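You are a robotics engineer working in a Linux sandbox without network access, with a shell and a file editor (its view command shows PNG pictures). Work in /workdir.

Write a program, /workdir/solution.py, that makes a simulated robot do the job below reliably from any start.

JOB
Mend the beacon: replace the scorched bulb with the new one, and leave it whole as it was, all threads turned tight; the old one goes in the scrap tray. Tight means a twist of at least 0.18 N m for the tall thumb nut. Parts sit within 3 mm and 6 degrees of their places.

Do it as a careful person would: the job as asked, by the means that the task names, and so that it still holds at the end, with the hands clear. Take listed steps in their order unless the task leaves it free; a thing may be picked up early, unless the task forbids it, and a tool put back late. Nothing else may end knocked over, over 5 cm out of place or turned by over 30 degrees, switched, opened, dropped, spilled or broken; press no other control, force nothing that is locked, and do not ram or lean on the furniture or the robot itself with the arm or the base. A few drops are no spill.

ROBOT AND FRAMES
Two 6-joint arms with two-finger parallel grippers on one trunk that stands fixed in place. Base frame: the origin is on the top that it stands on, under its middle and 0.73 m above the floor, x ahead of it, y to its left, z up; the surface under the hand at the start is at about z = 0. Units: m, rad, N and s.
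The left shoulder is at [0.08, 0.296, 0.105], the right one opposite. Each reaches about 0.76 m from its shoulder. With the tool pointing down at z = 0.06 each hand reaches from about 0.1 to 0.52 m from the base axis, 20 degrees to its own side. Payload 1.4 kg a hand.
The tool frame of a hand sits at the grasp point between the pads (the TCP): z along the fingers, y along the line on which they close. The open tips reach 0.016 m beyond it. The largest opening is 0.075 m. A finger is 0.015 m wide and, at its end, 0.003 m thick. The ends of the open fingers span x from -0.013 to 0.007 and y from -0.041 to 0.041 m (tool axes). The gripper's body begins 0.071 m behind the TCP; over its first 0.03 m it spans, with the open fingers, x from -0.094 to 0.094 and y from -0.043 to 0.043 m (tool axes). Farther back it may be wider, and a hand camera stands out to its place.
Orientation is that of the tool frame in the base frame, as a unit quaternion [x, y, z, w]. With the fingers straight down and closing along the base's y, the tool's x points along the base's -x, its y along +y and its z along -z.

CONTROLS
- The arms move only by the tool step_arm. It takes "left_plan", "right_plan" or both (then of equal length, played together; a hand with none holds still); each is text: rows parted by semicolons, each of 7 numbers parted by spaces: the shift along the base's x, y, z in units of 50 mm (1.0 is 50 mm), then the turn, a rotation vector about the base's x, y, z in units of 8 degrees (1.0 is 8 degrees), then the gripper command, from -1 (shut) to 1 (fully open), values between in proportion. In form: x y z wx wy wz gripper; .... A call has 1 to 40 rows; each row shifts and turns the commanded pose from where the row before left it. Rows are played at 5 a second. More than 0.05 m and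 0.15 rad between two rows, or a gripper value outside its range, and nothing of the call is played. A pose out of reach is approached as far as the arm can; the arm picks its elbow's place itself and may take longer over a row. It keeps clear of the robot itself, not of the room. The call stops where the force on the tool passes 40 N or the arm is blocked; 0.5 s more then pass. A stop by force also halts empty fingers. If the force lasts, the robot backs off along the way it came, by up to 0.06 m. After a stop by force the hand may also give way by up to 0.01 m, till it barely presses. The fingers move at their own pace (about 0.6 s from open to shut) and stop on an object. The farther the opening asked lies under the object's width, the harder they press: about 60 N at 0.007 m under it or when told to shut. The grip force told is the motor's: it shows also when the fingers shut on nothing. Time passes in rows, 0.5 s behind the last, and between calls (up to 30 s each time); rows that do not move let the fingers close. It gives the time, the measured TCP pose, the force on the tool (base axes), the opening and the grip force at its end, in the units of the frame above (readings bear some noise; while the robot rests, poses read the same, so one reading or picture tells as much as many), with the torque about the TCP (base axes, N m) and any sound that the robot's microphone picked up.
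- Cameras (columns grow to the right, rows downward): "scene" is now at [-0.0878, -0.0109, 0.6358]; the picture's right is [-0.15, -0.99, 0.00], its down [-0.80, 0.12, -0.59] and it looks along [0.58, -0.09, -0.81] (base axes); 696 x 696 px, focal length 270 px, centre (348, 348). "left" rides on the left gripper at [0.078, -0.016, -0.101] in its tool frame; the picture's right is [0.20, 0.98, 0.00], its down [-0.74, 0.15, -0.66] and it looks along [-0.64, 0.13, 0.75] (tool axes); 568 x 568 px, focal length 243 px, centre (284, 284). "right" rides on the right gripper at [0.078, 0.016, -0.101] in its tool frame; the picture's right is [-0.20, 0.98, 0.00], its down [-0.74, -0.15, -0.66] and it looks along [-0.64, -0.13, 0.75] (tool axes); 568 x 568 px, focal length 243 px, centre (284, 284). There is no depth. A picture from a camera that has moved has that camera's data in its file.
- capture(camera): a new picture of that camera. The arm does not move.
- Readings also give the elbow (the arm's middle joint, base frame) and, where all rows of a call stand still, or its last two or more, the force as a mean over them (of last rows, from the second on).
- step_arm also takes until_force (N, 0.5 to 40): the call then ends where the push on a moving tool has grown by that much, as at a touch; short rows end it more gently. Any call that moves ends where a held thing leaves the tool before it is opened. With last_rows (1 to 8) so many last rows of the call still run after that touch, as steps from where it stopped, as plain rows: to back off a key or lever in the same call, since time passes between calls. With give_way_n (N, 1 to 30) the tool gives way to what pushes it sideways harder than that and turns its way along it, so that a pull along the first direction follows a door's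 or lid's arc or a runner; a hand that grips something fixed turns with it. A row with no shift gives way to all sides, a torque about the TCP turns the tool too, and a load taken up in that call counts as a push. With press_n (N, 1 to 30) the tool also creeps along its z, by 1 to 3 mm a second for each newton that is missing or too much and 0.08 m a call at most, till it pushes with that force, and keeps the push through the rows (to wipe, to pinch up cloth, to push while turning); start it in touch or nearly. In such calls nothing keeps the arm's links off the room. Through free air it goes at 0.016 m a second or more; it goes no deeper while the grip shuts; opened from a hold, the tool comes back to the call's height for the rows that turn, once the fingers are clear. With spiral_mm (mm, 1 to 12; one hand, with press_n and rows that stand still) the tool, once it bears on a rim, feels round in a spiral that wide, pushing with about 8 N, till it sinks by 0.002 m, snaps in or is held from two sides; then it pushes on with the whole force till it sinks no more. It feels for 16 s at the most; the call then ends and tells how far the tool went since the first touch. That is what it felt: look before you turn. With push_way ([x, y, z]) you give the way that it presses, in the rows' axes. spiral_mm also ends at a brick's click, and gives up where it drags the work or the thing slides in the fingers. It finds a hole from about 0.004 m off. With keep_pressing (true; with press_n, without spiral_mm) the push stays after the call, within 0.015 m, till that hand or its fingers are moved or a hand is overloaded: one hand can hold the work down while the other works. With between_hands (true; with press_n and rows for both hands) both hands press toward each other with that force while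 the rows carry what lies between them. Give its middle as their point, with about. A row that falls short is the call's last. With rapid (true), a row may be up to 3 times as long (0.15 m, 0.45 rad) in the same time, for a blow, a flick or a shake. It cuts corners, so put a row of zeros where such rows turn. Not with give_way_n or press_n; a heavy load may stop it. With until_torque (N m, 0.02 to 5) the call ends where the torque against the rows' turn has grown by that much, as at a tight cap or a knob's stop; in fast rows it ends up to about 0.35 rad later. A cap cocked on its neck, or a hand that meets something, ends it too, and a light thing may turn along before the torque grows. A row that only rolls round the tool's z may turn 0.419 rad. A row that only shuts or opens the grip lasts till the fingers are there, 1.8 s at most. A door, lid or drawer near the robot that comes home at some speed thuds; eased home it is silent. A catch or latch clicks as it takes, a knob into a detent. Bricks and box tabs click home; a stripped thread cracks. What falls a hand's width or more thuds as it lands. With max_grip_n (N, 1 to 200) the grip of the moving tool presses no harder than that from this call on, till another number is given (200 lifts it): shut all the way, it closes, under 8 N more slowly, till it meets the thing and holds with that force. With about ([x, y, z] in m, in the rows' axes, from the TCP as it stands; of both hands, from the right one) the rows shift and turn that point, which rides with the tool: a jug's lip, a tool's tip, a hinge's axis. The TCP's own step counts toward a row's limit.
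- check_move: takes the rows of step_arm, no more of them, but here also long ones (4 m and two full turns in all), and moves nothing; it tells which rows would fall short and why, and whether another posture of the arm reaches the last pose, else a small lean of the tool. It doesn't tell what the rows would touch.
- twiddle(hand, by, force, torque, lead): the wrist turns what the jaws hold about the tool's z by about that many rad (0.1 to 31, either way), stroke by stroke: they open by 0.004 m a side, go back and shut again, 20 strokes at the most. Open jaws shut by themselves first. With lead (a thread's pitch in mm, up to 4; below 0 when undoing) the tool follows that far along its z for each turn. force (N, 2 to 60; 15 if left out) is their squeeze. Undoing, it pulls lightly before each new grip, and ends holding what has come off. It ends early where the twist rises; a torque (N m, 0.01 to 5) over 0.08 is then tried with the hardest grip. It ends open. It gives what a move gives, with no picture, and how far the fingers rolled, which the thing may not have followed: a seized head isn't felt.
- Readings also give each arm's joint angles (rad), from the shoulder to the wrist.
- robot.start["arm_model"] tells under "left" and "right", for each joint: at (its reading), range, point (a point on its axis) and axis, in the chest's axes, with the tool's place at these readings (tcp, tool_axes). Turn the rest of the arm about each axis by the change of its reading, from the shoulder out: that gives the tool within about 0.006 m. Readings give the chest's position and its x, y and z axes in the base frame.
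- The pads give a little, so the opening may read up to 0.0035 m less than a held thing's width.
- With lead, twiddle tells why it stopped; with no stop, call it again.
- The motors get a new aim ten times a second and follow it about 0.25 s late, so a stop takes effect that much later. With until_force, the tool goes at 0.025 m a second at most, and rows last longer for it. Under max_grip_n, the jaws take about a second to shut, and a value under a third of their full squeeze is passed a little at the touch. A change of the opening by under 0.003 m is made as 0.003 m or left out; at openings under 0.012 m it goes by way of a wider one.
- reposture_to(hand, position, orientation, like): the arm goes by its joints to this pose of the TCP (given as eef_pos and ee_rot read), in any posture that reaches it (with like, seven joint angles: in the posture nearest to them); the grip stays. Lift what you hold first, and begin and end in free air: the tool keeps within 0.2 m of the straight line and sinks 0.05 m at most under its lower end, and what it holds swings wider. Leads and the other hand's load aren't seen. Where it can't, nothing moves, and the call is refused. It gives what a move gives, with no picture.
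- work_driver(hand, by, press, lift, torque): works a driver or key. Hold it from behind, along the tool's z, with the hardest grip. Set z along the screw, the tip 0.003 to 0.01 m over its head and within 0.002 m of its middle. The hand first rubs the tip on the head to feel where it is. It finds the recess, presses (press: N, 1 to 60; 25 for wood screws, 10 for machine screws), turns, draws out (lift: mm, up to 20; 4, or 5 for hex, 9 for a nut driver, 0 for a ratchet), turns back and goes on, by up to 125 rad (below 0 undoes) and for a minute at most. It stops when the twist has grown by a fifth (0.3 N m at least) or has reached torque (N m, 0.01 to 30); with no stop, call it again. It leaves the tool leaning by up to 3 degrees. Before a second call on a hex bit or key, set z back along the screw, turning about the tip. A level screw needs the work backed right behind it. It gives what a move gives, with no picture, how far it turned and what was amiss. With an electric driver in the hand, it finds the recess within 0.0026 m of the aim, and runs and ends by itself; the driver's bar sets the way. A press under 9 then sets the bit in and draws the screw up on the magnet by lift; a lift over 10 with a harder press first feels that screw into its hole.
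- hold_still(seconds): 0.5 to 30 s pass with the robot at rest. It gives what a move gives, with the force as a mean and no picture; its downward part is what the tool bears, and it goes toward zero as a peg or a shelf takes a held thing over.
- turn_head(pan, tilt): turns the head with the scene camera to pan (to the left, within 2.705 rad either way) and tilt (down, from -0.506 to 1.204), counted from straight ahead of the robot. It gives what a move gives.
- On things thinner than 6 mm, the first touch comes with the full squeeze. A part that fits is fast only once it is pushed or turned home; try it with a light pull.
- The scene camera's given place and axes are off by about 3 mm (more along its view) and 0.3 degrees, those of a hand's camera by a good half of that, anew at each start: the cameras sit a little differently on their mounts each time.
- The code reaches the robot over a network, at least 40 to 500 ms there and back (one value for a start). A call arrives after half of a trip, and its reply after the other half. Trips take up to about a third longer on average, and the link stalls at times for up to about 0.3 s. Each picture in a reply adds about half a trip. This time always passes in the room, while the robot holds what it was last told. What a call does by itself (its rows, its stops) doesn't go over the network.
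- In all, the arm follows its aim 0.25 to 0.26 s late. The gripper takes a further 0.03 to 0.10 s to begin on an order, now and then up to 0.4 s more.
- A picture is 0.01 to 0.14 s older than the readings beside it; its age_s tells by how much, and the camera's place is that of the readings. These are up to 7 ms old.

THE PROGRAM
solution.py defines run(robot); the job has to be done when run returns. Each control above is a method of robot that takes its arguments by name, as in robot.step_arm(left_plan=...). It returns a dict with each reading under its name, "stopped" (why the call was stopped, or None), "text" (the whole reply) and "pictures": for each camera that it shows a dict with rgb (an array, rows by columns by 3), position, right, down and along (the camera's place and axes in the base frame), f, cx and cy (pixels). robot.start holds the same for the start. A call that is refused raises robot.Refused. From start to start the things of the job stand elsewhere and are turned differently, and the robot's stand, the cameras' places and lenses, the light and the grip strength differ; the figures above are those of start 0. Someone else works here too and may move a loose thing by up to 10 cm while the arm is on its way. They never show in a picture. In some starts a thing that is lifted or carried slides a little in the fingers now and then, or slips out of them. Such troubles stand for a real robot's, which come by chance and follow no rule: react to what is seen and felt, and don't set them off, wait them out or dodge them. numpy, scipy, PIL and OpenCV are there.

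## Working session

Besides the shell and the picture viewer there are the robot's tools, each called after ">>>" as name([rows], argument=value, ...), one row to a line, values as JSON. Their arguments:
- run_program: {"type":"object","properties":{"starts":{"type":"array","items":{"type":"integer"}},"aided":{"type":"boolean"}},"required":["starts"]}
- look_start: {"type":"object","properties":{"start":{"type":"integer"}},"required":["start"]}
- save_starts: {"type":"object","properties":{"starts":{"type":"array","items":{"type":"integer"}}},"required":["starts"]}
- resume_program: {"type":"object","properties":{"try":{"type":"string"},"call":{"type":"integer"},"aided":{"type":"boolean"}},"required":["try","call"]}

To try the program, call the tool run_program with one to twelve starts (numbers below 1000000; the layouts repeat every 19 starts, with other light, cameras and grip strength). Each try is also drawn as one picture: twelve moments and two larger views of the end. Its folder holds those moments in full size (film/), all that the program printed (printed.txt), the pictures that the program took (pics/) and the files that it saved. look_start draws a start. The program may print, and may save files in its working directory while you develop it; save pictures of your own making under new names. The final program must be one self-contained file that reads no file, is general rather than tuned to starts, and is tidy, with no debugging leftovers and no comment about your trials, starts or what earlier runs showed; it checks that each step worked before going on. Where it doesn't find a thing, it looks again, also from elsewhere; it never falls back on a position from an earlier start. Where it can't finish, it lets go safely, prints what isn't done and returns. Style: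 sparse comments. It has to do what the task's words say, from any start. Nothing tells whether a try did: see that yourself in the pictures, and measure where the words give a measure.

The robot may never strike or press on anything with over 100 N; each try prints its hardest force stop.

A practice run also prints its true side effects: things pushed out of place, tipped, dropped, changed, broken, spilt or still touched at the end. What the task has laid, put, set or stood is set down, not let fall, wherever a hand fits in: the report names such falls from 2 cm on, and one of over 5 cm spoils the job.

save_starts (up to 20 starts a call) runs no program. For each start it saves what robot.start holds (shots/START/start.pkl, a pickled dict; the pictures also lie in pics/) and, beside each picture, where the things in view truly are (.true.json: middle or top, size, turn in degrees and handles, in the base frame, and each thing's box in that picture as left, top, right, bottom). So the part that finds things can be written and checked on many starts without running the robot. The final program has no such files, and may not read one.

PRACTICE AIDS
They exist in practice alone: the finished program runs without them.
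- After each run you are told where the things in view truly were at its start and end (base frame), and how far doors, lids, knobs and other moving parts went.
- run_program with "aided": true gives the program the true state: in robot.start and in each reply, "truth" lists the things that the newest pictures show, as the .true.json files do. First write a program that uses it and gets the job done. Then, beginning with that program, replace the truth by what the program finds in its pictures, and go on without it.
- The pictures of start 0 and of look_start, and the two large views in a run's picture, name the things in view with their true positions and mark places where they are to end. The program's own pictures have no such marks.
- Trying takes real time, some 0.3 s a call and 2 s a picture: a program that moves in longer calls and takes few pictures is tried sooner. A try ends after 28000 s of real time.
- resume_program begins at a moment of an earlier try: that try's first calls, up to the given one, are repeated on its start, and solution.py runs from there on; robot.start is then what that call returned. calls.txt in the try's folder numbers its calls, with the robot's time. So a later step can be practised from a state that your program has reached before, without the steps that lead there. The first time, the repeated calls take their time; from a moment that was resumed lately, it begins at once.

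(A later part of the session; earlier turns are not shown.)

>>> run_program(starts=[1036,1037,1038,1039,1040,1041,1042,1043,1044,1045,1046,1047])

```text
start 1036: the program ran to its end; ended at 1396 s after 457 calls; force stops 0; side effects: none; picture: runs/041_start1036/film.png
truly, at the start (base frame, m): red lens middle [0.24, 0.01, 0.055], turned -90.0 degrees; wire guard middle [0.24, 0.01, 0.067], turned -90.0 degrees; new bulb middle [0.137, -0.07, 0.01], turned 115.0 degrees; tall thumb nut middle [0.24, 0.074, 0.049], turned -90.0 degrees; tall thumb nut middle [0.24, -0.054, 0.049], turned -90.0 degrees; scrap tray inside top [0.35, -0.19, 0.004], turned -90.0 degrees; standby battery middle [0.34, 0.405, 0.029], turned -90.0 degrees; scrap tray middle [0.35, -0.19, 0.013], turned -90.0 degrees; standby battery middle [0.34, 0.465, 0.029], turned -90.0 degrees; red clamp bar middle [0.225, 0.425, 0.005], turned -90.0 degrees; leaflet middle [0.516, -0.042, 0.133], turned -88.0 degrees; clear fuse cover middle [0.135, 0.43, 0.015], turned -90.0 degrees; brass thumb nut middle [0.135, 0.53, 0.009], turned 90.0 degrees; brass thumb nut middle [0.135, 0.59, 0.009], turned 90.0 degrees; leaflet middle [0.529, 0.7, 0.133], turned -90.0 degrees
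truly, at the end (base frame, m): red lens middle [0.24, 0.011, 0.055], turned -90.0 degrees; wire guard middle [0.239, 0.011, 0.067], turned -90.0 degrees; tall thumb nut middle [0.24, 0.074, 0.049], turned -155.0 degrees; tall thumb nut middle [0.24, -0.054, 0.049], turned -69.0 degrees; scorched bulb middle [0.353, -0.186, 0.024], turned -29.0 degrees; scrap tray inside top [0.35, -0.19, 0.004], turned -90.0 degrees; standby battery middle [0.34, 0.405, 0.029], turned -90.0 degrees; red clamp bar middle [0.225, 0.425, 0.005], turned -90.0 degrees; clear fuse cover middle [0.135, 0.43, 0.015], turned -90.0 degrees; scrap tray middle [0.35, -0.19, 0.013], turned -90.0 degrees; standby battery middle [0.34, 0.465, 0.029], turned -90.0 degrees; brass thumb nut middle [0.135, 0.53, 0.009], turned 90.0 degrees; brass thumb nut middle [0.135, 0.59, 0.009], turned 90.0 degrees; leaflet middle [0.516, -0.042, 0.133], turned -88.0 degrees
bring the new bulb to the table: the new bulb is no longer there
bring the guard to the table: the left hand was stopped: stopped in row 1 (left hand): the held thing left the tool; the commanded pose is now the measured one
The beacon is mended.

start 1037: the program ran to its end; ended at 1268 s after 441 calls; force stops 0; side effects: none; picture: runs/041_start1037/film.png
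truly, at the start (base frame, m): red lens middle [0.34, 0.01, 0.055], turned -90.0 degrees; wire guard middle [0.34, 0.01, 0.067], turned -90.0 degrees; new bulb middle [0.092, 0.041, 0.01], turned 46.0 degrees; tall thumb nut middle [0.34, 0.074, 0.049], turned -90.0 degrees; tall thumb nut middle [0.34, -0.054, 0.049], turned -90.0 degrees; scrap tray inside top [0.45, -0.19, 0.004], turned -90.0 degrees; standby battery middle [0.44, 0.405, 0.029], turned -90.0 degrees; scrap tray middle [0.45, -0.19, 0.013], turned -90.0 degrees; red clamp bar middle [0.325, 0.425, 0.005], turned -90.0 degrees; standby battery middle [0.44, 0.465, 0.029], turned -90.0 degrees; clear fuse cover middle [0.235, 0.43, 0.015], turned -90.0 degrees; brass thumb nut middle [0.235, 0.53, 0.009], turned 90.0 degrees; leaflet middle [0.614, 0.03, 0.133], turned -88.0 degrees; brass thumb nut middle [0.235, 0.59, 0.009], turned 90.0 degrees
truly, at the end (base frame, m): red lens middle [0.34, 0.01, 0.055], turned -90.0 degrees; wire guard middle [0.34, 0.009, 0.067], turned -90.0 degrees; tall thumb nut middle [0.34, 0.074, 0.049], turned 74.0 degrees; tall thumb nut middle [0.34, -0.054, 0.049], turned -1.0 degrees; scorched bulb middle [0.453, -0.192, 0.024], turned -55.0 degrees; scrap tray inside top [0.45, -0.19, 0.004], turned -90.0 degrees; clear fuse cover middle [0.235, 0.43, 0.015], turned -90.0 degrees; red clamp bar middle [0.325, 0.425, 0.005], turned -90.0 degrees; standby battery middle [0.44, 0.405, 0.029], turned -90.0 degrees; brass thumb nut middle [0.235, 0.53, 0.009], turned 90.0 degrees; standby battery middle [0.44, 0.465, 0.029], turned -90.0 degrees; scrap tray middle [0.45, -0.19, 0.013], turned -90.0 degrees; brass thumb nut middle [0.235, 0.59, 0.009], turned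 90.0 degrees
bring the thumb nut to the seat: the thumb nut is no longer there
The beacon is mended.

start 1038: the program ran to its end; ended at 1123 s after 411 calls; force stops 0; side effects: none; picture: runs/041_start1038/film.png
truly, at the start (base frame, m): red lens middle [0.24, 0.01, 0.055], turned -90.0 degrees; wire guard middle [0.24, 0.01, 0.067], turned -90.0 degrees; new bulb middle [0.115, -0.052, 0.01], turned 66.0 degrees; tall thumb nut middle [0.24, 0.074, 0.049], turned -90.0 degrees; tall thumb nut middle [0.24, -0.054, 0.049], turned -90.0 degrees; scrap tray inside top [0.35, -0.19, 0.004], turned -90.0 degrees; standby battery middle [0.34, 0.405, 0.029], turned -90.0 degrees; scrap tray middle [0.35, -0.19, 0.013], turned -90.0 degrees; standby battery middle [0.34, 0.465, 0.029], turned -90.0 degrees; red clamp bar middle [0.225, 0.425, 0.005], turned -90.0 degrees; clear fuse cover middle [0.135, 0.43, 0.015], turned -90.0 degrees; leaflet middle [0.519, -0.009, 0.133], turned -92.0 degrees; brass thumb nut middle [0.135, 0.53, 0.009], turned 90.0 degrees; brass thumb nut middle [0.135, 0.59, 0.009], turned 90.0 degrees; leaflet middle [0.529, 0.7, 0.133], turned -90.0 degrees
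truly, at the end (base frame, m): red lens middle [0.239, 0.01, 0.055], turned -90.0 degrees; wire guard middle [0.239, 0.011, 0.067], turned -90.0 degrees; tall thumb nut middle [0.24, 0.074, 0.049], turned 152.0 degrees; tall thumb nut middle [0.24, -0.054, 0.049], turned -67.0 degrees; scorched bulb middle [0.356, -0.189, 0.024], turned -55.0 degrees; scrap tray inside top [0.35, -0.19, 0.004], turned -90.0 degrees; standby battery middle [0.34, 0.405, 0.029], turned -90.0 degrees; red clamp bar middle [0.225, 0.425, 0.005], turned -90.0 degrees; clear fuse cover middle [0.135, 0.43, 0.015], turned -90.0 degrees; scrap tray middle [0.35, -0.19, 0.013], turned -90.0 degrees; standby battery middle [0.34, 0.465, 0.029], turned -90.0 degrees; brass thumb nut middle [0.135, 0.53, 0.009], turned 90.0 degrees; brass thumb nut middle [0.135, 0.59, 0.009], turned 90.0 degrees; leaflet middle [0.519, -0.009, 0.133], turned -92.0 degrees
The beacon is mended.

start 1039: the program ran to its end; ended at 1224 s after 425 calls; force stops 0; side effects: none; picture: runs/041_start1039/film.png
truly, at the start (base frame, m): red lens middle [0.24, 0.01, 0.055], turned -90.0 degrees; wire guard middle [0.24, 0.01, 0.067], turned -90.0 degrees; new bulb middle [0.294, 0.186, 0.01], turned 130.0 degrees; tall thumb nut middle [0.24, 0.074, 0.049], turned -90.0 degrees; tall thumb nut middle [0.24, -0.054, 0.049], turned -90.0 degrees; scrap tray inside top [0.35, -0.19, 0.004], turned -90.0 degrees; standby battery middle [0.34, 0.405, 0.029], turned -90.0 degrees; scrap tray middle [0.35, -0.19, 0.013], turned -90.0 degrees; standby battery middle [0.34, 0.465, 0.029], turned -90.0 degrees; red clamp bar middle [0.225, 0.425, 0.005], turned -90.0 degrees; leaflet middle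 [0.521, 0.015, 0.133], turned -91.0 degrees; clear fuse cover middle [0.135, 0.43, 0.015], turned -90.0 degrees; brass thumb nut middle [0.135, 0.53, 0.009], turned 90.0 degrees; brass thumb nut middle [0.135, 0.59, 0.009], turned 90.0 degrees; leaflet middle [0.529, 0.7, 0.133], turned -90.0 degrees
truly, at the end (base frame, m): red lens middle [0.239, 0.01, 0.055], turned -91.0 degrees; wire guard middle [0.24, 0.011, 0.067], turned -90.0 degrees; tall thumb nut middle [0.24, 0.074, 0.049], turned -178.0 degrees; tall thumb nut middle [0.24, -0.054, 0.049], turned -60.0 degrees; scorched bulb middle [0.35, -0.186, 0.024], turned -19.0 degrees; scrap tray inside top [0.35, -0.19, 0.004], turned -90.0 degrees; standby battery middle [0.34, 0.405, 0.029], turned -90.0 degrees; red clamp bar middle [0.225, 0.425, 0.005], turned -90.0 degrees; clear fuse cover middle [0.135, 0.43, 0.015], turned -90.0 degrees; scrap tray middle [0.35, -0.19, 0.013], turned -90.0 degrees; standby battery middle [0.34, 0.465, 0.029], turned -90.0 degrees; brass thumb nut middle [0.135, 0.53, 0.009], turned 90.0 degrees; brass thumb nut middle [0.135, 0.59, 0.009], turned 90.0 degrees; leaflet middle [0.521, 0.015, 0.133], turned -91.0 degrees
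The beacon is mended.

start 1040: the program ran to its end; ended at 1306 s after 453 calls; force stops 0; side effects: none; picture: runs/041_start1040/film.png
truly, at the start (base frame, m): red lens middle [0.24, 0.01, 0.055], turned -90.0 degrees; wire guard middle [0.24, 0.01, 0.067], turned -90.0 degrees; new bulb middle [0.281, 0.209, 0.01], turned -10.0 degrees; tall thumb nut middle [0.24, 0.074, 0.049], turned -90.0 degrees; tall thumb nut middle [0.24, -0.054, 0.049], turned -90.0 degrees; scrap tray inside top [0.35, -0.19, 0.004], turned -90.0 degrees; standby battery middle [0.34, 0.405, 0.029], turned -90.0 degrees; scrap tray middle [0.35, -0.19, 0.013], turned -90.0 degrees; standby battery middle [0.34, 0.465, 0.029], turned -90.0 degrees; red clamp bar middle [0.225, 0.425, 0.005], turned -90.0 degrees; leaflet middle [0.514, -0.023, 0.133], turned -91.0 degrees; clear fuse cover middle [0.135, 0.43, 0.015], turned -90.0 degrees; brass thumb nut middle [0.135, 0.53, 0.009], turned 90.0 degrees; brass thumb nut middle [0.135, 0.59, 0.009], turned 90.0 degrees; leaflet middle [0.529, 0.7, 0.133], turned -90.0 degrees
truly, at the end (base frame, m): red lens middle [0.24, 0.01, 0.055], turned -90.0 degrees; wire guard middle [0.239, 0.011, 0.067], turned -90.0 degrees; tall thumb nut middle [0.24, 0.074, 0.049], turned 114.0 degrees; tall thumb nut middle [0.24, -0.054, 0.049], turned -59.0 degrees; scorched bulb middle [0.352, -0.193, 0.024], turned -30.0 degrees; scrap tray inside top [0.35, -0.19, 0.004], turned -90.0 degrees; standby battery middle [0.34, 0.405, 0.029], turned -90.0 degrees; red clamp bar middle [0.225, 0.425, 0.005], turned -90.0 degrees; clear fuse cover middle [0.135, 0.43, 0.015], turned -90.0 degrees; scrap tray middle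 [0.35, -0.19, 0.013], turned -90.0 degrees; standby battery middle [0.34, 0.465, 0.029], turned -90.0 degrees; brass thumb nut middle [0.135, 0.53, 0.009], turned 90.0 degrees; brass thumb nut middle [0.135, 0.59, 0.009], turned 90.0 degrees; leaflet middle [0.514, -0.023, 0.133], turned -91.0 degrees
bring the new bulb to the table: the new bulb has moved
The beacon is mended.

start 1041: the program ran to its end; ended at 1164 s after 393 calls; force stops 0; side effects: none; picture: runs/041_start1041/film.png
truly, at the start (base frame, m): red lens middle [0.29, -0.09, 0.055], turned -90.0 degrees; wire guard middle [0.29, -0.09, 0.067], turned -90.0 degrees; new bulb middle [0.091, 0.104, 0.01], turned -23.0 degrees; tall thumb nut middle [0.29, -0.026, 0.049], turned -90.0 degrees; tall thumb nut middle [0.29, -0.154, 0.049], turned -90.0 degrees; scrap tray inside top [0.4, -0.29, 0.004], turned -90.0 degrees; standby battery middle [0.39, 0.305, 0.029], turned -90.0 degrees; standby battery middle [0.39, 0.365, 0.029], turned -90.0 degrees; scrap tray middle [0.4, -0.29, 0.013], turned -90.0 degrees; red clamp bar middle [0.275, 0.325, 0.005], turned -90.0 degrees; clear fuse cover middle [0.185, 0.33, 0.015], turned -90.0 degrees; leaflet middle [0.572, -0.076, 0.133], turned -90.0 degrees; brass thumb nut middle [0.185, 0.49, 0.009], turned 90.0 degrees; leaflet middle [0.579, 0.6, 0.133], turned -90.0 degrees
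truly, at the end (base frame, m): red lens middle [0.289, -0.09, 0.055], turned -90.0 degrees; wire guard middle [0.291, -0.091, 0.067], turned -90.0 degrees; tall thumb nut middle [0.29, -0.026, 0.049], turned -133.0 degrees; tall thumb nut middle [0.29, -0.154, 0.049], turned -178.0 degrees; scorched bulb middle [0.405, -0.294, 0.024], turned -29.0 degrees; scrap tray inside top [0.4, -0.29, 0.004], turned -90.0 degrees; clear fuse cover middle [0.185, 0.33, 0.015], turned -90.0 degrees; red clamp bar middle [0.275, 0.325, 0.005], turned -90.0 degrees; standby battery middle [0.39, 0.305, 0.029], turned -90.0 degrees; brass thumb nut middle [0.185, 0.43, 0.009], turned 90.0 degrees; standby battery middle [0.39, 0.365, 0.029], turned -90.0 degrees; scrap tray middle [0.4, -0.29, 0.013], turned -90.0 degrees; brass thumb nut middle [0.185, 0.49, 0.009], turned 90.0 degrees; leaflet middle [0.572, -0.076, 0.133], turned -90.0 degrees
The beacon is mended.

start 1042: the program ran to its end; ended at 1354 s after 446 calls; force stops 0; side effects: none; picture: runs/041_start1042/film.png
truly, at the start (base frame, m): red lens middle [0.24, 0.01, 0.055], turned -90.0 degrees; wire guard middle [0.24, 0.01, 0.067], turned -90.0 degrees; new bulb middle [0.37, -0.015, 0.01], turned 175.0 degrees; tall thumb nut middle [0.24, 0.074, 0.049], turned -90.0 degrees; tall thumb nut middle [0.24, -0.054, 0.049], turned -90.0 degrees; scrap tray inside top [0.35, -0.19, 0.004], turned -90.0 degrees; standby battery middle [0.34, 0.405, 0.029], turned -90.0 degrees; scrap tray middle [0.35, -0.19, 0.013], turned -90.0 degrees; standby battery middle [0.34, 0.465, 0.029], turned -90.0 degrees; red clamp bar middle [0.225, 0.425, 0.005], turned -90.0 degrees; leaflet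 middle [0.522, 0.046, 0.133], turned -89.0 degrees; clear fuse cover middle [0.135, 0.43, 0.015], turned -90.0 degrees; brass thumb nut middle [0.135, 0.53, 0.009], turned 90.0 degrees; brass thumb nut middle [0.135, 0.59, 0.009], turned 90.0 degrees; leaflet middle [0.529, 0.7, 0.133], turned -90.0 degrees
truly, at the end (base frame, m): red lens middle [0.24, 0.011, 0.055], turned -90.0 degrees; wire guard middle [0.24, 0.011, 0.067], turned -90.0 degrees; tall thumb nut middle [0.24, 0.074, 0.049], turned 151.0 degrees; tall thumb nut middle [0.24, -0.054, 0.049], turned -41.0 degrees; scorched bulb middle [0.35, -0.197, 0.024], turned -21.0 degrees; scrap tray inside top [0.35, -0.19, 0.004], turned -90.0 degrees; standby battery middle [0.34, 0.405, 0.029], turned -90.0 degrees; red clamp bar middle [0.225, 0.425, 0.005], turned -90.0 degrees; clear fuse cover middle [0.135, 0.43, 0.015], turned -90.0 degrees; scrap tray middle [0.35, -0.19, 0.013], turned -90.0 degrees; standby battery middle [0.34, 0.465, 0.029], turned -90.0 degrees; brass thumb nut middle [0.135, 0.53, 0.009], turned 90.0 degrees; brass thumb nut middle [0.135, 0.59, 0.009], turned 90.0 degrees; leaflet middle [0.522, 0.046, 0.133], turned -89.0 degrees
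bring the new bulb to the table: no good way to put down the new bulb
The beacon is mended.

start 1043: the program ran to its end; ended at 1411 s after 477 calls; force stops 0; side effects: none; picture: runs/041_start1043/film.png
truly, at the start (base frame, m): red lens middle [0.34, -0.04, 0.055], turned -90.0 degrees; wire guard middle [0.34, -0.04, 0.067], turned -90.0 degrees; new bulb middle [0.432, -0.029, 0.01], turned 85.0 degrees; tall thumb nut middle [0.34, 0.024, 0.049], turned -90.0 degrees; tall thumb nut middle [0.34, -0.104, 0.049], turned -90.0 degrees; scrap tray inside top [0.45, -0.24, 0.004], turned -90.0 degrees; standby battery middle [0.44, 0.355, 0.029], turned -90.0 degrees; scrap tray middle [0.45, -0.24, 0.013], turned -90.0 degrees; red clamp bar middle [0.325, 0.375, 0.005], turned -90.0 degrees; standby battery middle [0.44, 0.415, 0.029], turned -90.0 degrees; clear fuse cover middle [0.235, 0.38, 0.015], turned -90.0 degrees; brass thumb nut middle [0.235, 0.54, 0.009], turned 90.0 degrees; leaflet middle [0.617, -0.049, 0.133], turned -91.0 degrees; leaflet middle [0.629, 0.65, 0.133], turned -90.0 degrees
truly, at the end (base frame, m): red lens middle [0.34, -0.041, 0.055], turned -90.0 degrees; wire guard middle [0.34, -0.04, 0.067], turned -90.0 degrees; tall thumb nut middle [0.34, 0.024, 0.049], turned 116.0 degrees; tall thumb nut middle [0.34, -0.104, 0.049], turned -71.0 degrees; scorched bulb middle [0.453, -0.236, 0.024], turned -19.0 degrees; scrap tray inside top [0.45, -0.24, 0.004], turned -90.0 degrees; clear fuse cover middle [0.235, 0.38, 0.015], turned -90.0 degrees; red clamp bar middle [0.325, 0.375, 0.005], turned -90.0 degrees; brass thumb nut middle [0.235, 0.48, 0.009], turned 90.0 degrees; standby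 battery middle [0.44, 0.355, 0.029], turned -90.0 degrees; standby battery middle [0.44, 0.415, 0.029], turned -90.0 degrees; scrap tray middle [0.45, -0.24, 0.013], turned -90.0 degrees; brass thumb nut middle [0.235, 0.54, 0.009], turned 90.0 degrees
bring the thumb nut to the seat: the thumb nut is no longer there
The beacon is mended.

start 1044: the program ran to its end; ended at 1256 s after 444 calls; force stops 0; side effects: none; picture: runs/041_start1044/film.png
truly, at the start (base frame, m): red lens middle [0.24, 0.01, 0.055], turned -90.0 degrees; wire guard middle [0.24, 0.01, 0.067], turned -90.0 degrees; new bulb middle [0.168, 0.071, 0.01], turned 33.0 degrees; tall thumb nut middle [0.24, 0.074, 0.049], turned -90.0 degrees; tall thumb nut middle [0.24, -0.054, 0.049], turned -90.0 degrees; scrap tray inside top [0.35, -0.19, 0.004], turned -90.0 degrees; scrap tray middle [0.35, -0.19, 0.013], turned -90.0 degrees; standby battery middle [0.34, 0.405, 0.029], turned -90.0 degrees; red clamp bar middle [0.225, 0.425, 0.005], turned -90.0 degrees; standby battery middle [0.34, 0.465, 0.029], turned -90.0 degrees; leaflet middle [0.429, 0.119, 0.133], turned -89.0 degrees; clear fuse cover middle [0.135, 0.43, 0.015], turned -90.0 degrees; brass thumb nut middle [0.135, 0.53, 0.009], turned 90.0 degrees; brass thumb nut middle [0.135, 0.59, 0.009], turned 90.0 degrees
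truly, at the end (base frame, m): red lens middle [0.24, 0.01, 0.055], turned -94.0 degrees; wire guard middle [0.24, 0.009, 0.067], turned -90.0 degrees; tall thumb nut middle [0.24, 0.074, 0.049], turned 160.0 degrees; tall thumb nut middle [0.24, -0.054, 0.049], turned -73.0 degrees; scorched bulb middle [0.354, -0.19, 0.024], turned -20.0 degrees; scrap tray inside top [0.35, -0.19, 0.004], turned -90.0 degrees; standby battery middle [0.34, 0.405, 0.029], turned -90.0 degrees; red clamp bar middle [0.225, 0.425, 0.005], turned -90.0 degrees; clear fuse cover middle [0.135, 0.43, 0.015], turned -90.0 degrees; scrap tray middle [0.35, -0.19, 0.013], turned -90.0 degrees; standby battery middle [0.34, 0.465, 0.029], turned -90.0 degrees; leaflet middle [0.429, 0.119, 0.133], turned -89.0 degrees; brass thumb nut middle [0.135, 0.53, 0.009], turned 90.0 degrees; brass thumb nut middle [0.135, 0.59, 0.009], turned 90.0 degrees
bring the new bulb to the table: the new bulb has moved
bring the new bulb to the table: the right arm would come too near the robot
bring the guard to the seat: the guard is no longer there
The beacon is mended.

start 1045: the program ran to its end; ended at 1096 s after 394 calls; force stops 0; side effects: none; picture: runs/041_start1045/film.png
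truly, at the start (base frame, m): red lens middle [0.24, 0.01, 0.055], turned -90.0 degrees; wire guard middle [0.24, 0.01, 0.067], turned -90.0 degrees; new bulb middle [0.155, 0.144, 0.01], turned -122.0 degrees; tall thumb nut middle [0.24, 0.074, 0.049], turned -90.0 degrees; tall thumb nut middle [0.24, -0.054, 0.049], turned -90.0 degrees; scrap tray inside top [0.29, -0.131, 0.004], turned -157.0 degrees; leaflet middle [0.481, 0.07, 0.133], turned -92.0 degrees; standby battery middle [0.34, 0.405, 0.029], turned -90.0 degrees; scrap tray middle [0.29, -0.131, 0.013], turned -157.0 degrees; standby battery middle [0.34, 0.465, 0.029], turned -90.0 degrees; red clamp bar middle [0.225, 0.425, 0.005], turned -90.0 degrees; clear fuse cover middle [0.135, 0.43, 0.015], turned -90.0 degrees; brass thumb nut middle [0.135, 0.53, 0.009], turned 90.0 degrees
truly, at the end (base frame, m): red lens middle [0.24, 0.011, 0.055], turned -90.0 degrees; wire guard middle [0.239, 0.011, 0.067], turned -90.0 degrees; tall thumb nut middle [0.24, 0.074, 0.049], turned 167.0 degrees; tall thumb nut middle [0.24, -0.054, 0.049], turned -55.0 degrees; scorched bulb middle [0.295, -0.137, 0.024], turned -5.0 degrees; scrap tray inside top [0.29, -0.131, 0.004], turned -157.0 degrees; standby battery middle [0.34, 0.405, 0.029], turned -90.0 degrees; red clamp bar middle [0.225, 0.425, 0.005], turned -90.0 degrees; clear fuse cover middle [0.135, 0.43, 0.015], turned -90.0 degrees; scrap tray middle [0.29, -0.131, 0.013], turned -157.0 degrees; standby battery middle [0.34, 0.465, 0.029], turned -90.0 degrees; leaflet middle [0.481, 0.07, 0.133], turned -92.0 degrees; brass thumb nut middle [0.135, 0.53, 0.009], turned 90.0 degrees; brass thumb nut middle [0.135, 0.59, 0.009],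 turned 90.0 degrees
The beacon is mended.

start 1046: the program ran to its end; ended at 1299 s after 434 calls; force stops 0; side effects: none; picture: runs/041_start1046/film.png
truly, at the start (base frame, m): red lens middle [0.29, 0.01, 0.055], turned -90.0 degrees; wire guard middle [0.29, 0.01, 0.067], turned -90.0 degrees; new bulb middle [0.205, 0.045, 0.01], turned 131.0 degrees; tall thumb nut middle [0.29, 0.074, 0.049], turned -90.0 degrees; tall thumb nut middle [0.29, -0.054, 0.049], turned -90.0 degrees; scrap tray inside top [0.266, -0.147, 0.004], turned 168.0 degrees; standby battery middle [0.39, 0.405, 0.029], turned -90.0 degrees; standby battery middle [0.39, 0.465, 0.029], turned -90.0 degrees; red clamp bar middle [0.275, 0.425, 0.005], turned -90.0 degrees; scrap tray middle [0.266, -0.147, 0.013], turned 168.0 degrees; clear fuse cover middle [0.185, 0.43, 0.015], turned -90.0 degrees; leaflet middle [0.488, 0.026, 0.133], turned -91.0 degrees; brass thumb nut middle [0.185, 0.53, 0.009], turned 90.0 degrees; brass thumb nut middle [0.185, 0.59, 0.009], turned 90.0 degrees; leaflet middle [0.579, 0.7, 0.133], turned -90.0 degrees
truly, at the end (base frame, m): red lens middle [0.29, 0.01, 0.055], turned -90.0 degrees; wire guard middle [0.29, 0.009, 0.067], turned -90.0 degrees; tall thumb nut middle [0.29, 0.074, 0.049], turned 93.0 degrees; tall thumb nut middle [0.29, -0.054, 0.049], turned -50.0 degrees; scorched bulb middle [0.274, -0.15, 0.024], turned -55.0 degrees; scrap tray inside top [0.266, -0.147, 0.004], turned 168.0 degrees; clear fuse cover middle [0.185, 0.43, 0.015], turned -90.0 degrees; red clamp bar middle [0.275, 0.425, 0.005], turned -90.0 degrees; standby battery middle [0.39, 0.405, 0.029], turned -90.0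 degrees; scrap tray middle [0.266, -0.147, 0.013], turned 168.0 degrees; standby battery middle [0.39, 0.465, 0.029], turned -90.0 degrees; brass thumb nut middle [0.185, 0.53, 0.009], turned 90.0 degrees; brass thumb nut middle [0.185, 0.59, 0.009], turned 90.0 degrees; leaflet middle [0.488, 0.026, 0.133], turned -91.0 degrees
bring the new bulb to the table: no good way to put down the new bulb
bring the new bulb to the table: no good way to put down the new bulb
The beacon is mended.

start 1047: the program ran to its end; ended at 1197 s after 403 calls; force stops 0; side effects: none; picture: runs/041_start1047/film.png
truly, at the start (base frame, m): red lens middle [0.24, 0.01, 0.055], turned -90.0 degrees; wire guard middle [0.24, 0.01, 0.067], turned -90.0 degrees; new bulb middle [0.161, -0.125, 0.01], turned -11.0 degrees; tall thumb nut middle [0.24, 0.074, 0.049], turned -90.0 degrees; tall thumb nut middle [0.24, -0.054, 0.049], turned -90.0 degrees; scrap tray inside top [0.35, -0.19, 0.004], turned -90.0 degrees; standby battery middle [0.34, 0.405, 0.029], turned -90.0 degrees; scrap tray middle [0.35, -0.19, 0.013], turned -90.0 degrees; standby battery middle [0.34, 0.465, 0.029], turned -90.0 degrees; red clamp bar middle [0.225, 0.425, 0.005], turned -90.0 degrees; clear fuse cover middle [0.135, 0.43, 0.015], turned -90.0 degrees; leaflet middle [0.516, -0.007, 0.133], turned -89.0 degrees; brass thumb nut middle [0.135, 0.53, 0.009], turned 90.0 degrees; brass thumb nut middle [0.135, 0.59, 0.009], turned 90.0 degrees; leaflet middle [0.529, 0.7, 0.133], turned -90.0 degrees
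truly, at the end (base frame, m): red lens middle [0.239, 0.01, 0.055], turned -93.0 degrees; wire guard middle [0.24, 0.011, 0.067], turned -90.0 degrees; tall thumb nut middle [0.24, 0.074, 0.049], turned 145.0 degrees; tall thumb nut middle [0.24, -0.054, 0.049], turned -65.0 degrees; scorched bulb middle [0.353, -0.186, 0.024], turned -30.0 degrees; scrap tray inside top [0.35, -0.19, 0.004], turned -90.0 degrees; standby battery middle [0.34, 0.405, 0.029], turned -90.0 degrees; red clamp bar middle [0.225, 0.425, 0.005], turned -90.0 degrees; clear fuse cover middle [0.135, 0.43, 0.015], turned -90.0 degrees; scrap tray middle [0.35, -0.19, 0.013], turned -90.0 degrees; standby battery middle [0.34, 0.465, 0.029], turned -90.0 degrees; brass thumb nut middle [0.135, 0.53, 0.009], turned 90.0 degrees; brass thumb nut middle [0.135, 0.59, 0.009], turned 90.0 degrees; leaflet middle [0.516, -0.007, 0.133], turned -89.0 degrees
The beacon is mended.
```

View /workdir/runs/041_start1036/film.png

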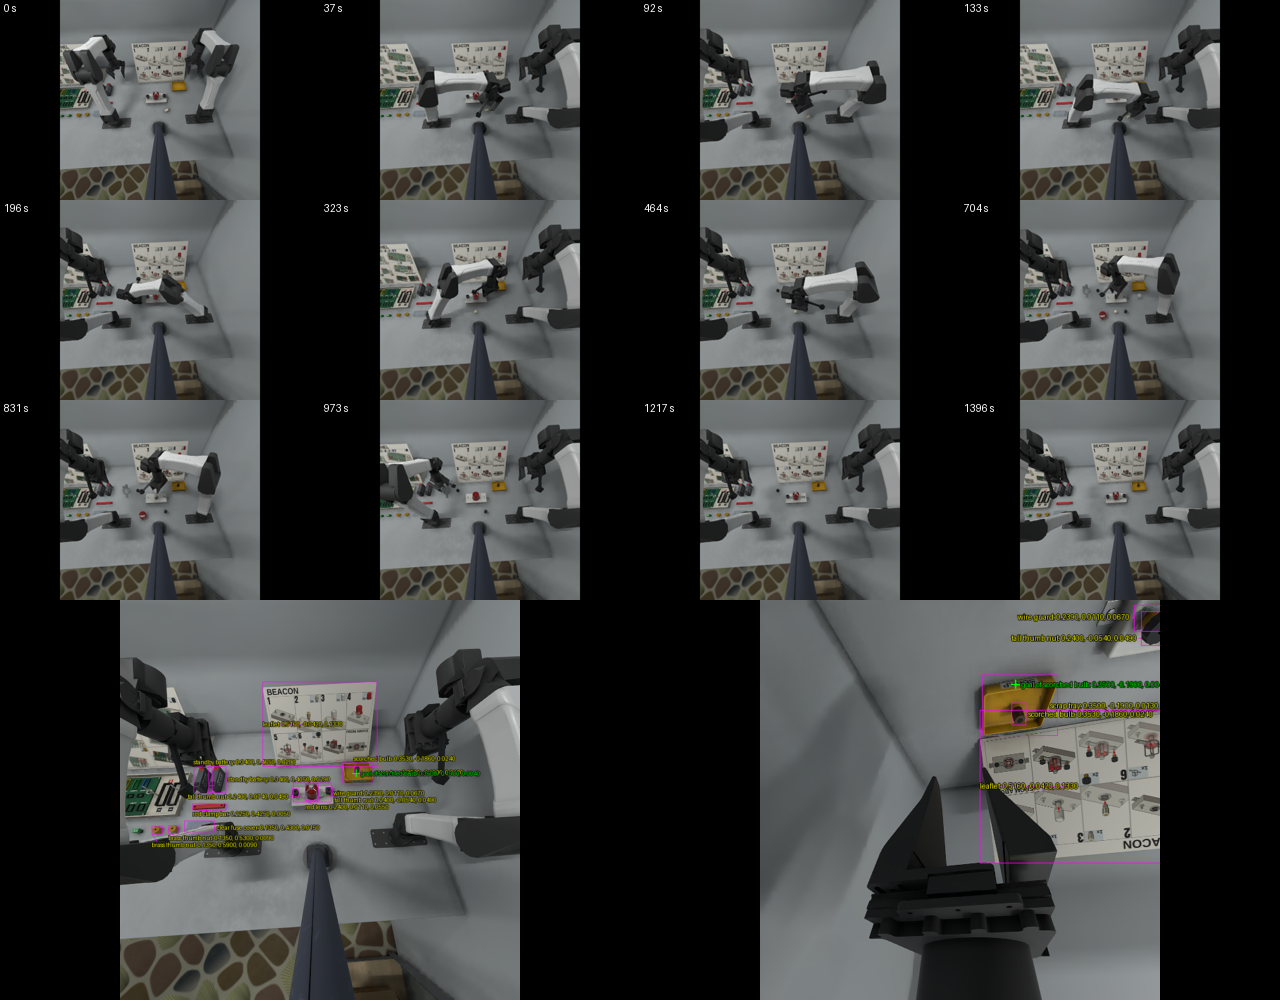

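```bash
cd /workdir && ls runs/041_start1036 && cat runs/041_start1036/printed.txt && grep -n -i "left the tool\|thud\|crack" runs/041_start10*/calls.txt | head -30; head -5 runs/041_start1036/calls.txt; grep -c twiddle runs/041_start10*/calls.txt
```

```text
calls.txt
film
film.png
pics
printed.txt
solution.py
bring the new bulb to the table: the new bulb is no longer there
bring the guard to the table: the left hand was stopped: stopped in row 1 (left hand): the held thing left the tool; the commanded pose is now the measured one
The beacon is mended.
1 0.9 s reposture_to
2 3.5 s step_arm
3 4.5 s reposture_to
4 7.2 s step_arm
5 7.5 s capture
runs/041_start1036/calls.txt:0
runs/041_start1037/calls.txt:0
runs/041_start1038/calls.txt:0
runs/041_start1039/calls.txt:0
runs/041_start1040/calls.txt:0
runs/041_start1041/calls.txt:0
runs/041_start1042/calls.txt:0
runs/041_start1043/calls.txt:0
runs/041_start1044/calls.txt:0
runs/041_start1045/calls.txt:0
runs/041_start1046/calls.txt:0
runs/041_start1047/calls.txt:0
```

```bash
cd /workdir && cat t_pics.py; ls runs/041_start1036/pics | wc -l; ls runs/041_start1036/pics | grep png | head -150 | tr '\n' ' '; sed -n 150,260p runs/041_start1036/calls.txt | tr '\n' ';'
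```

```text
import cv2,sys,glob
from dbg import tile
run=sys.argv[1]; ims=[];nm=[]
for n in sys.argv[2:]:
    f=glob.glob('runs/%s/pics/%03d_*.png'%(run,int(n)))[0]; im=cv2.imread(f)[...,::-1]
    ims.append(im if 'scene' in f else im[:400][::-1,::-1]); nm.append(f.split('/')[-1])
tile(ims,cols=3,size=480,names=nm)
166
000_left.png 000_right.png 000_scene.png 006_scene.png 007_scene.png 011_left.png 013_left.png 016_left.png 018_left.png 021_left.png 024_left.png 030_right.png 033_right.png 035_right.png 038_right.png 042_right.png 050_scene.png 054_right.png 057_right.png 063_left.png 073_left.png 082_left.png 087_right.png 097_right.png 106_right.png 111_left.png 134_left.png 142_left.png 147_right.png 169_right.png 176_right.png 181_left.png 188_left.png 196_scene.png 199_left.png 202_left.png 205_left.png 213_left.png 220_left.png 224_left.png 231_left.png 238_left.png 243_right.png 250_right.png 257_right.png 261_right.png 268_right.png 275_right.png 280_left.png 287_left.png 291_left.png 294_left.png 305_left.png 309_right.png 316_right.png 325_right.png 328_right.png 331_right.png 337_right.png 340_right.png 342_right.png 346_left.png 353_left.png 362_left.png 364_left.png 369_left.png 372_left.png 380_left.png 388_left.png 391_left.png 398_left.png 402_right.png 409_right.png 413_right.png 420_right.png 423_right.png 453_right.png 458_left.png 465_left.png 469_left.png 477_left.png 480_left.png 512_left.png 150 510.8 s capture;151 516.8 s step_arm;152 517.8 s step_arm;153 519.0 s step_arm;154 521.2 s step_arm;155 522.3 s reposture_to;156 524.8 s step_arm;157 525.1 s capture;158 537.3 s step_arm;159 539.0 s step_arm;160 539.3 s capture;161 556.2 s step_arm;162 556.6 s capture;163 563.5 s step_arm;164 564.7 s step_arm;165 565.0 s capture;166 577.4 s check_move;167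 579.4 s step_arm;168 583.6 s step_arm;169 585.2 s step_arm;170 587.5 s step_arm;171 589.3 s step_arm;172 589.7 s capture;173 597.0 s check_move;174 598.8 s step_arm;175 601.8 s step_arm;176 602.8 s step_arm;177 604.2 s step_arm;178 606.5 s step_arm;179 606.8 s capture;180 623.3 s step_arm;181 624.7 s step_arm;182 625.0 s capture;183 625.8 s check_move;184 627.8 s step_arm;185 632.0 s step_arm;186 634.1 s step_arm;187 638.9 s step_arm;188 641.8 s step_arm;189 642.1 s capture;190 644.0 s check_move;191 645.8 s step_arm;192 648.8 s step_arm;193 649.9 s step_arm;194 651.3 s step_arm;195 653.5 s step_arm;196 653.9 s capture;197 662.0 s step_arm;198 666.0 s step_arm;199 667.2 s step_arm;200 667.5 s capture;201 668.2 s check_move;202 670.2 s step_arm;203 674.5 s step_arm;204 676.5 s step_arm;205 681.3 s step_arm;206 684.5 s step_arm;207 684.9 s capture;208 686.7 s check_move;209 688.5 s step_arm;210 691.4 s step_arm;211 692.4 s step_arm;212 693.9 s step_arm;213 696.1 s step_arm;214 696.4 s capture;215 704.2 s step_arm;216 705.6 s step_arm;217 705.9 s capture;218 706.6 s check_move;219 708.6 s step_arm;220 711.7 s step_arm;221 714.0 s step_arm;222 717.5 s step_arm;223 720.7 s step_arm;224 721.0 s capture;225 723.1 s check_move;226 724.9 s step_arm;227 727.9 s step_arm;228 729.1 s step_arm;229 730.5 s step_arm;230 732.8 s step_arm;231 733.1 s capture;232 740.5 s step_arm;233 746.5 s step_arm;234 748.0 s step_arm;235 748.2 s capture;236 750.0 s check_move;237 752.0 s step_arm;238 756.3 s step_arm;239 758.3 s step_arm;240 760.6 s step_arm;241 763.6 s step_arm;242 763.9 s capture;243 765.8 s check_move;244 769.8 s step_arm;245 773.6 s step_arm;246 773.9 s capture;247 779.2 s step_arm;248 783.0 s step_arm;249 783.3 s capture;250 788.4 s step_arm;251 790.8 s step_arm;252 793.0 s step_arm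;253 794.7 s step_arm;254 796.4 s step_arm;255 799.4 s step_arm;256 800.4 s step_arm;257 801.8 s step_arm;258 803.6 s step_arm;259 803.9 s capture;260 809.2 s step_arm;
```

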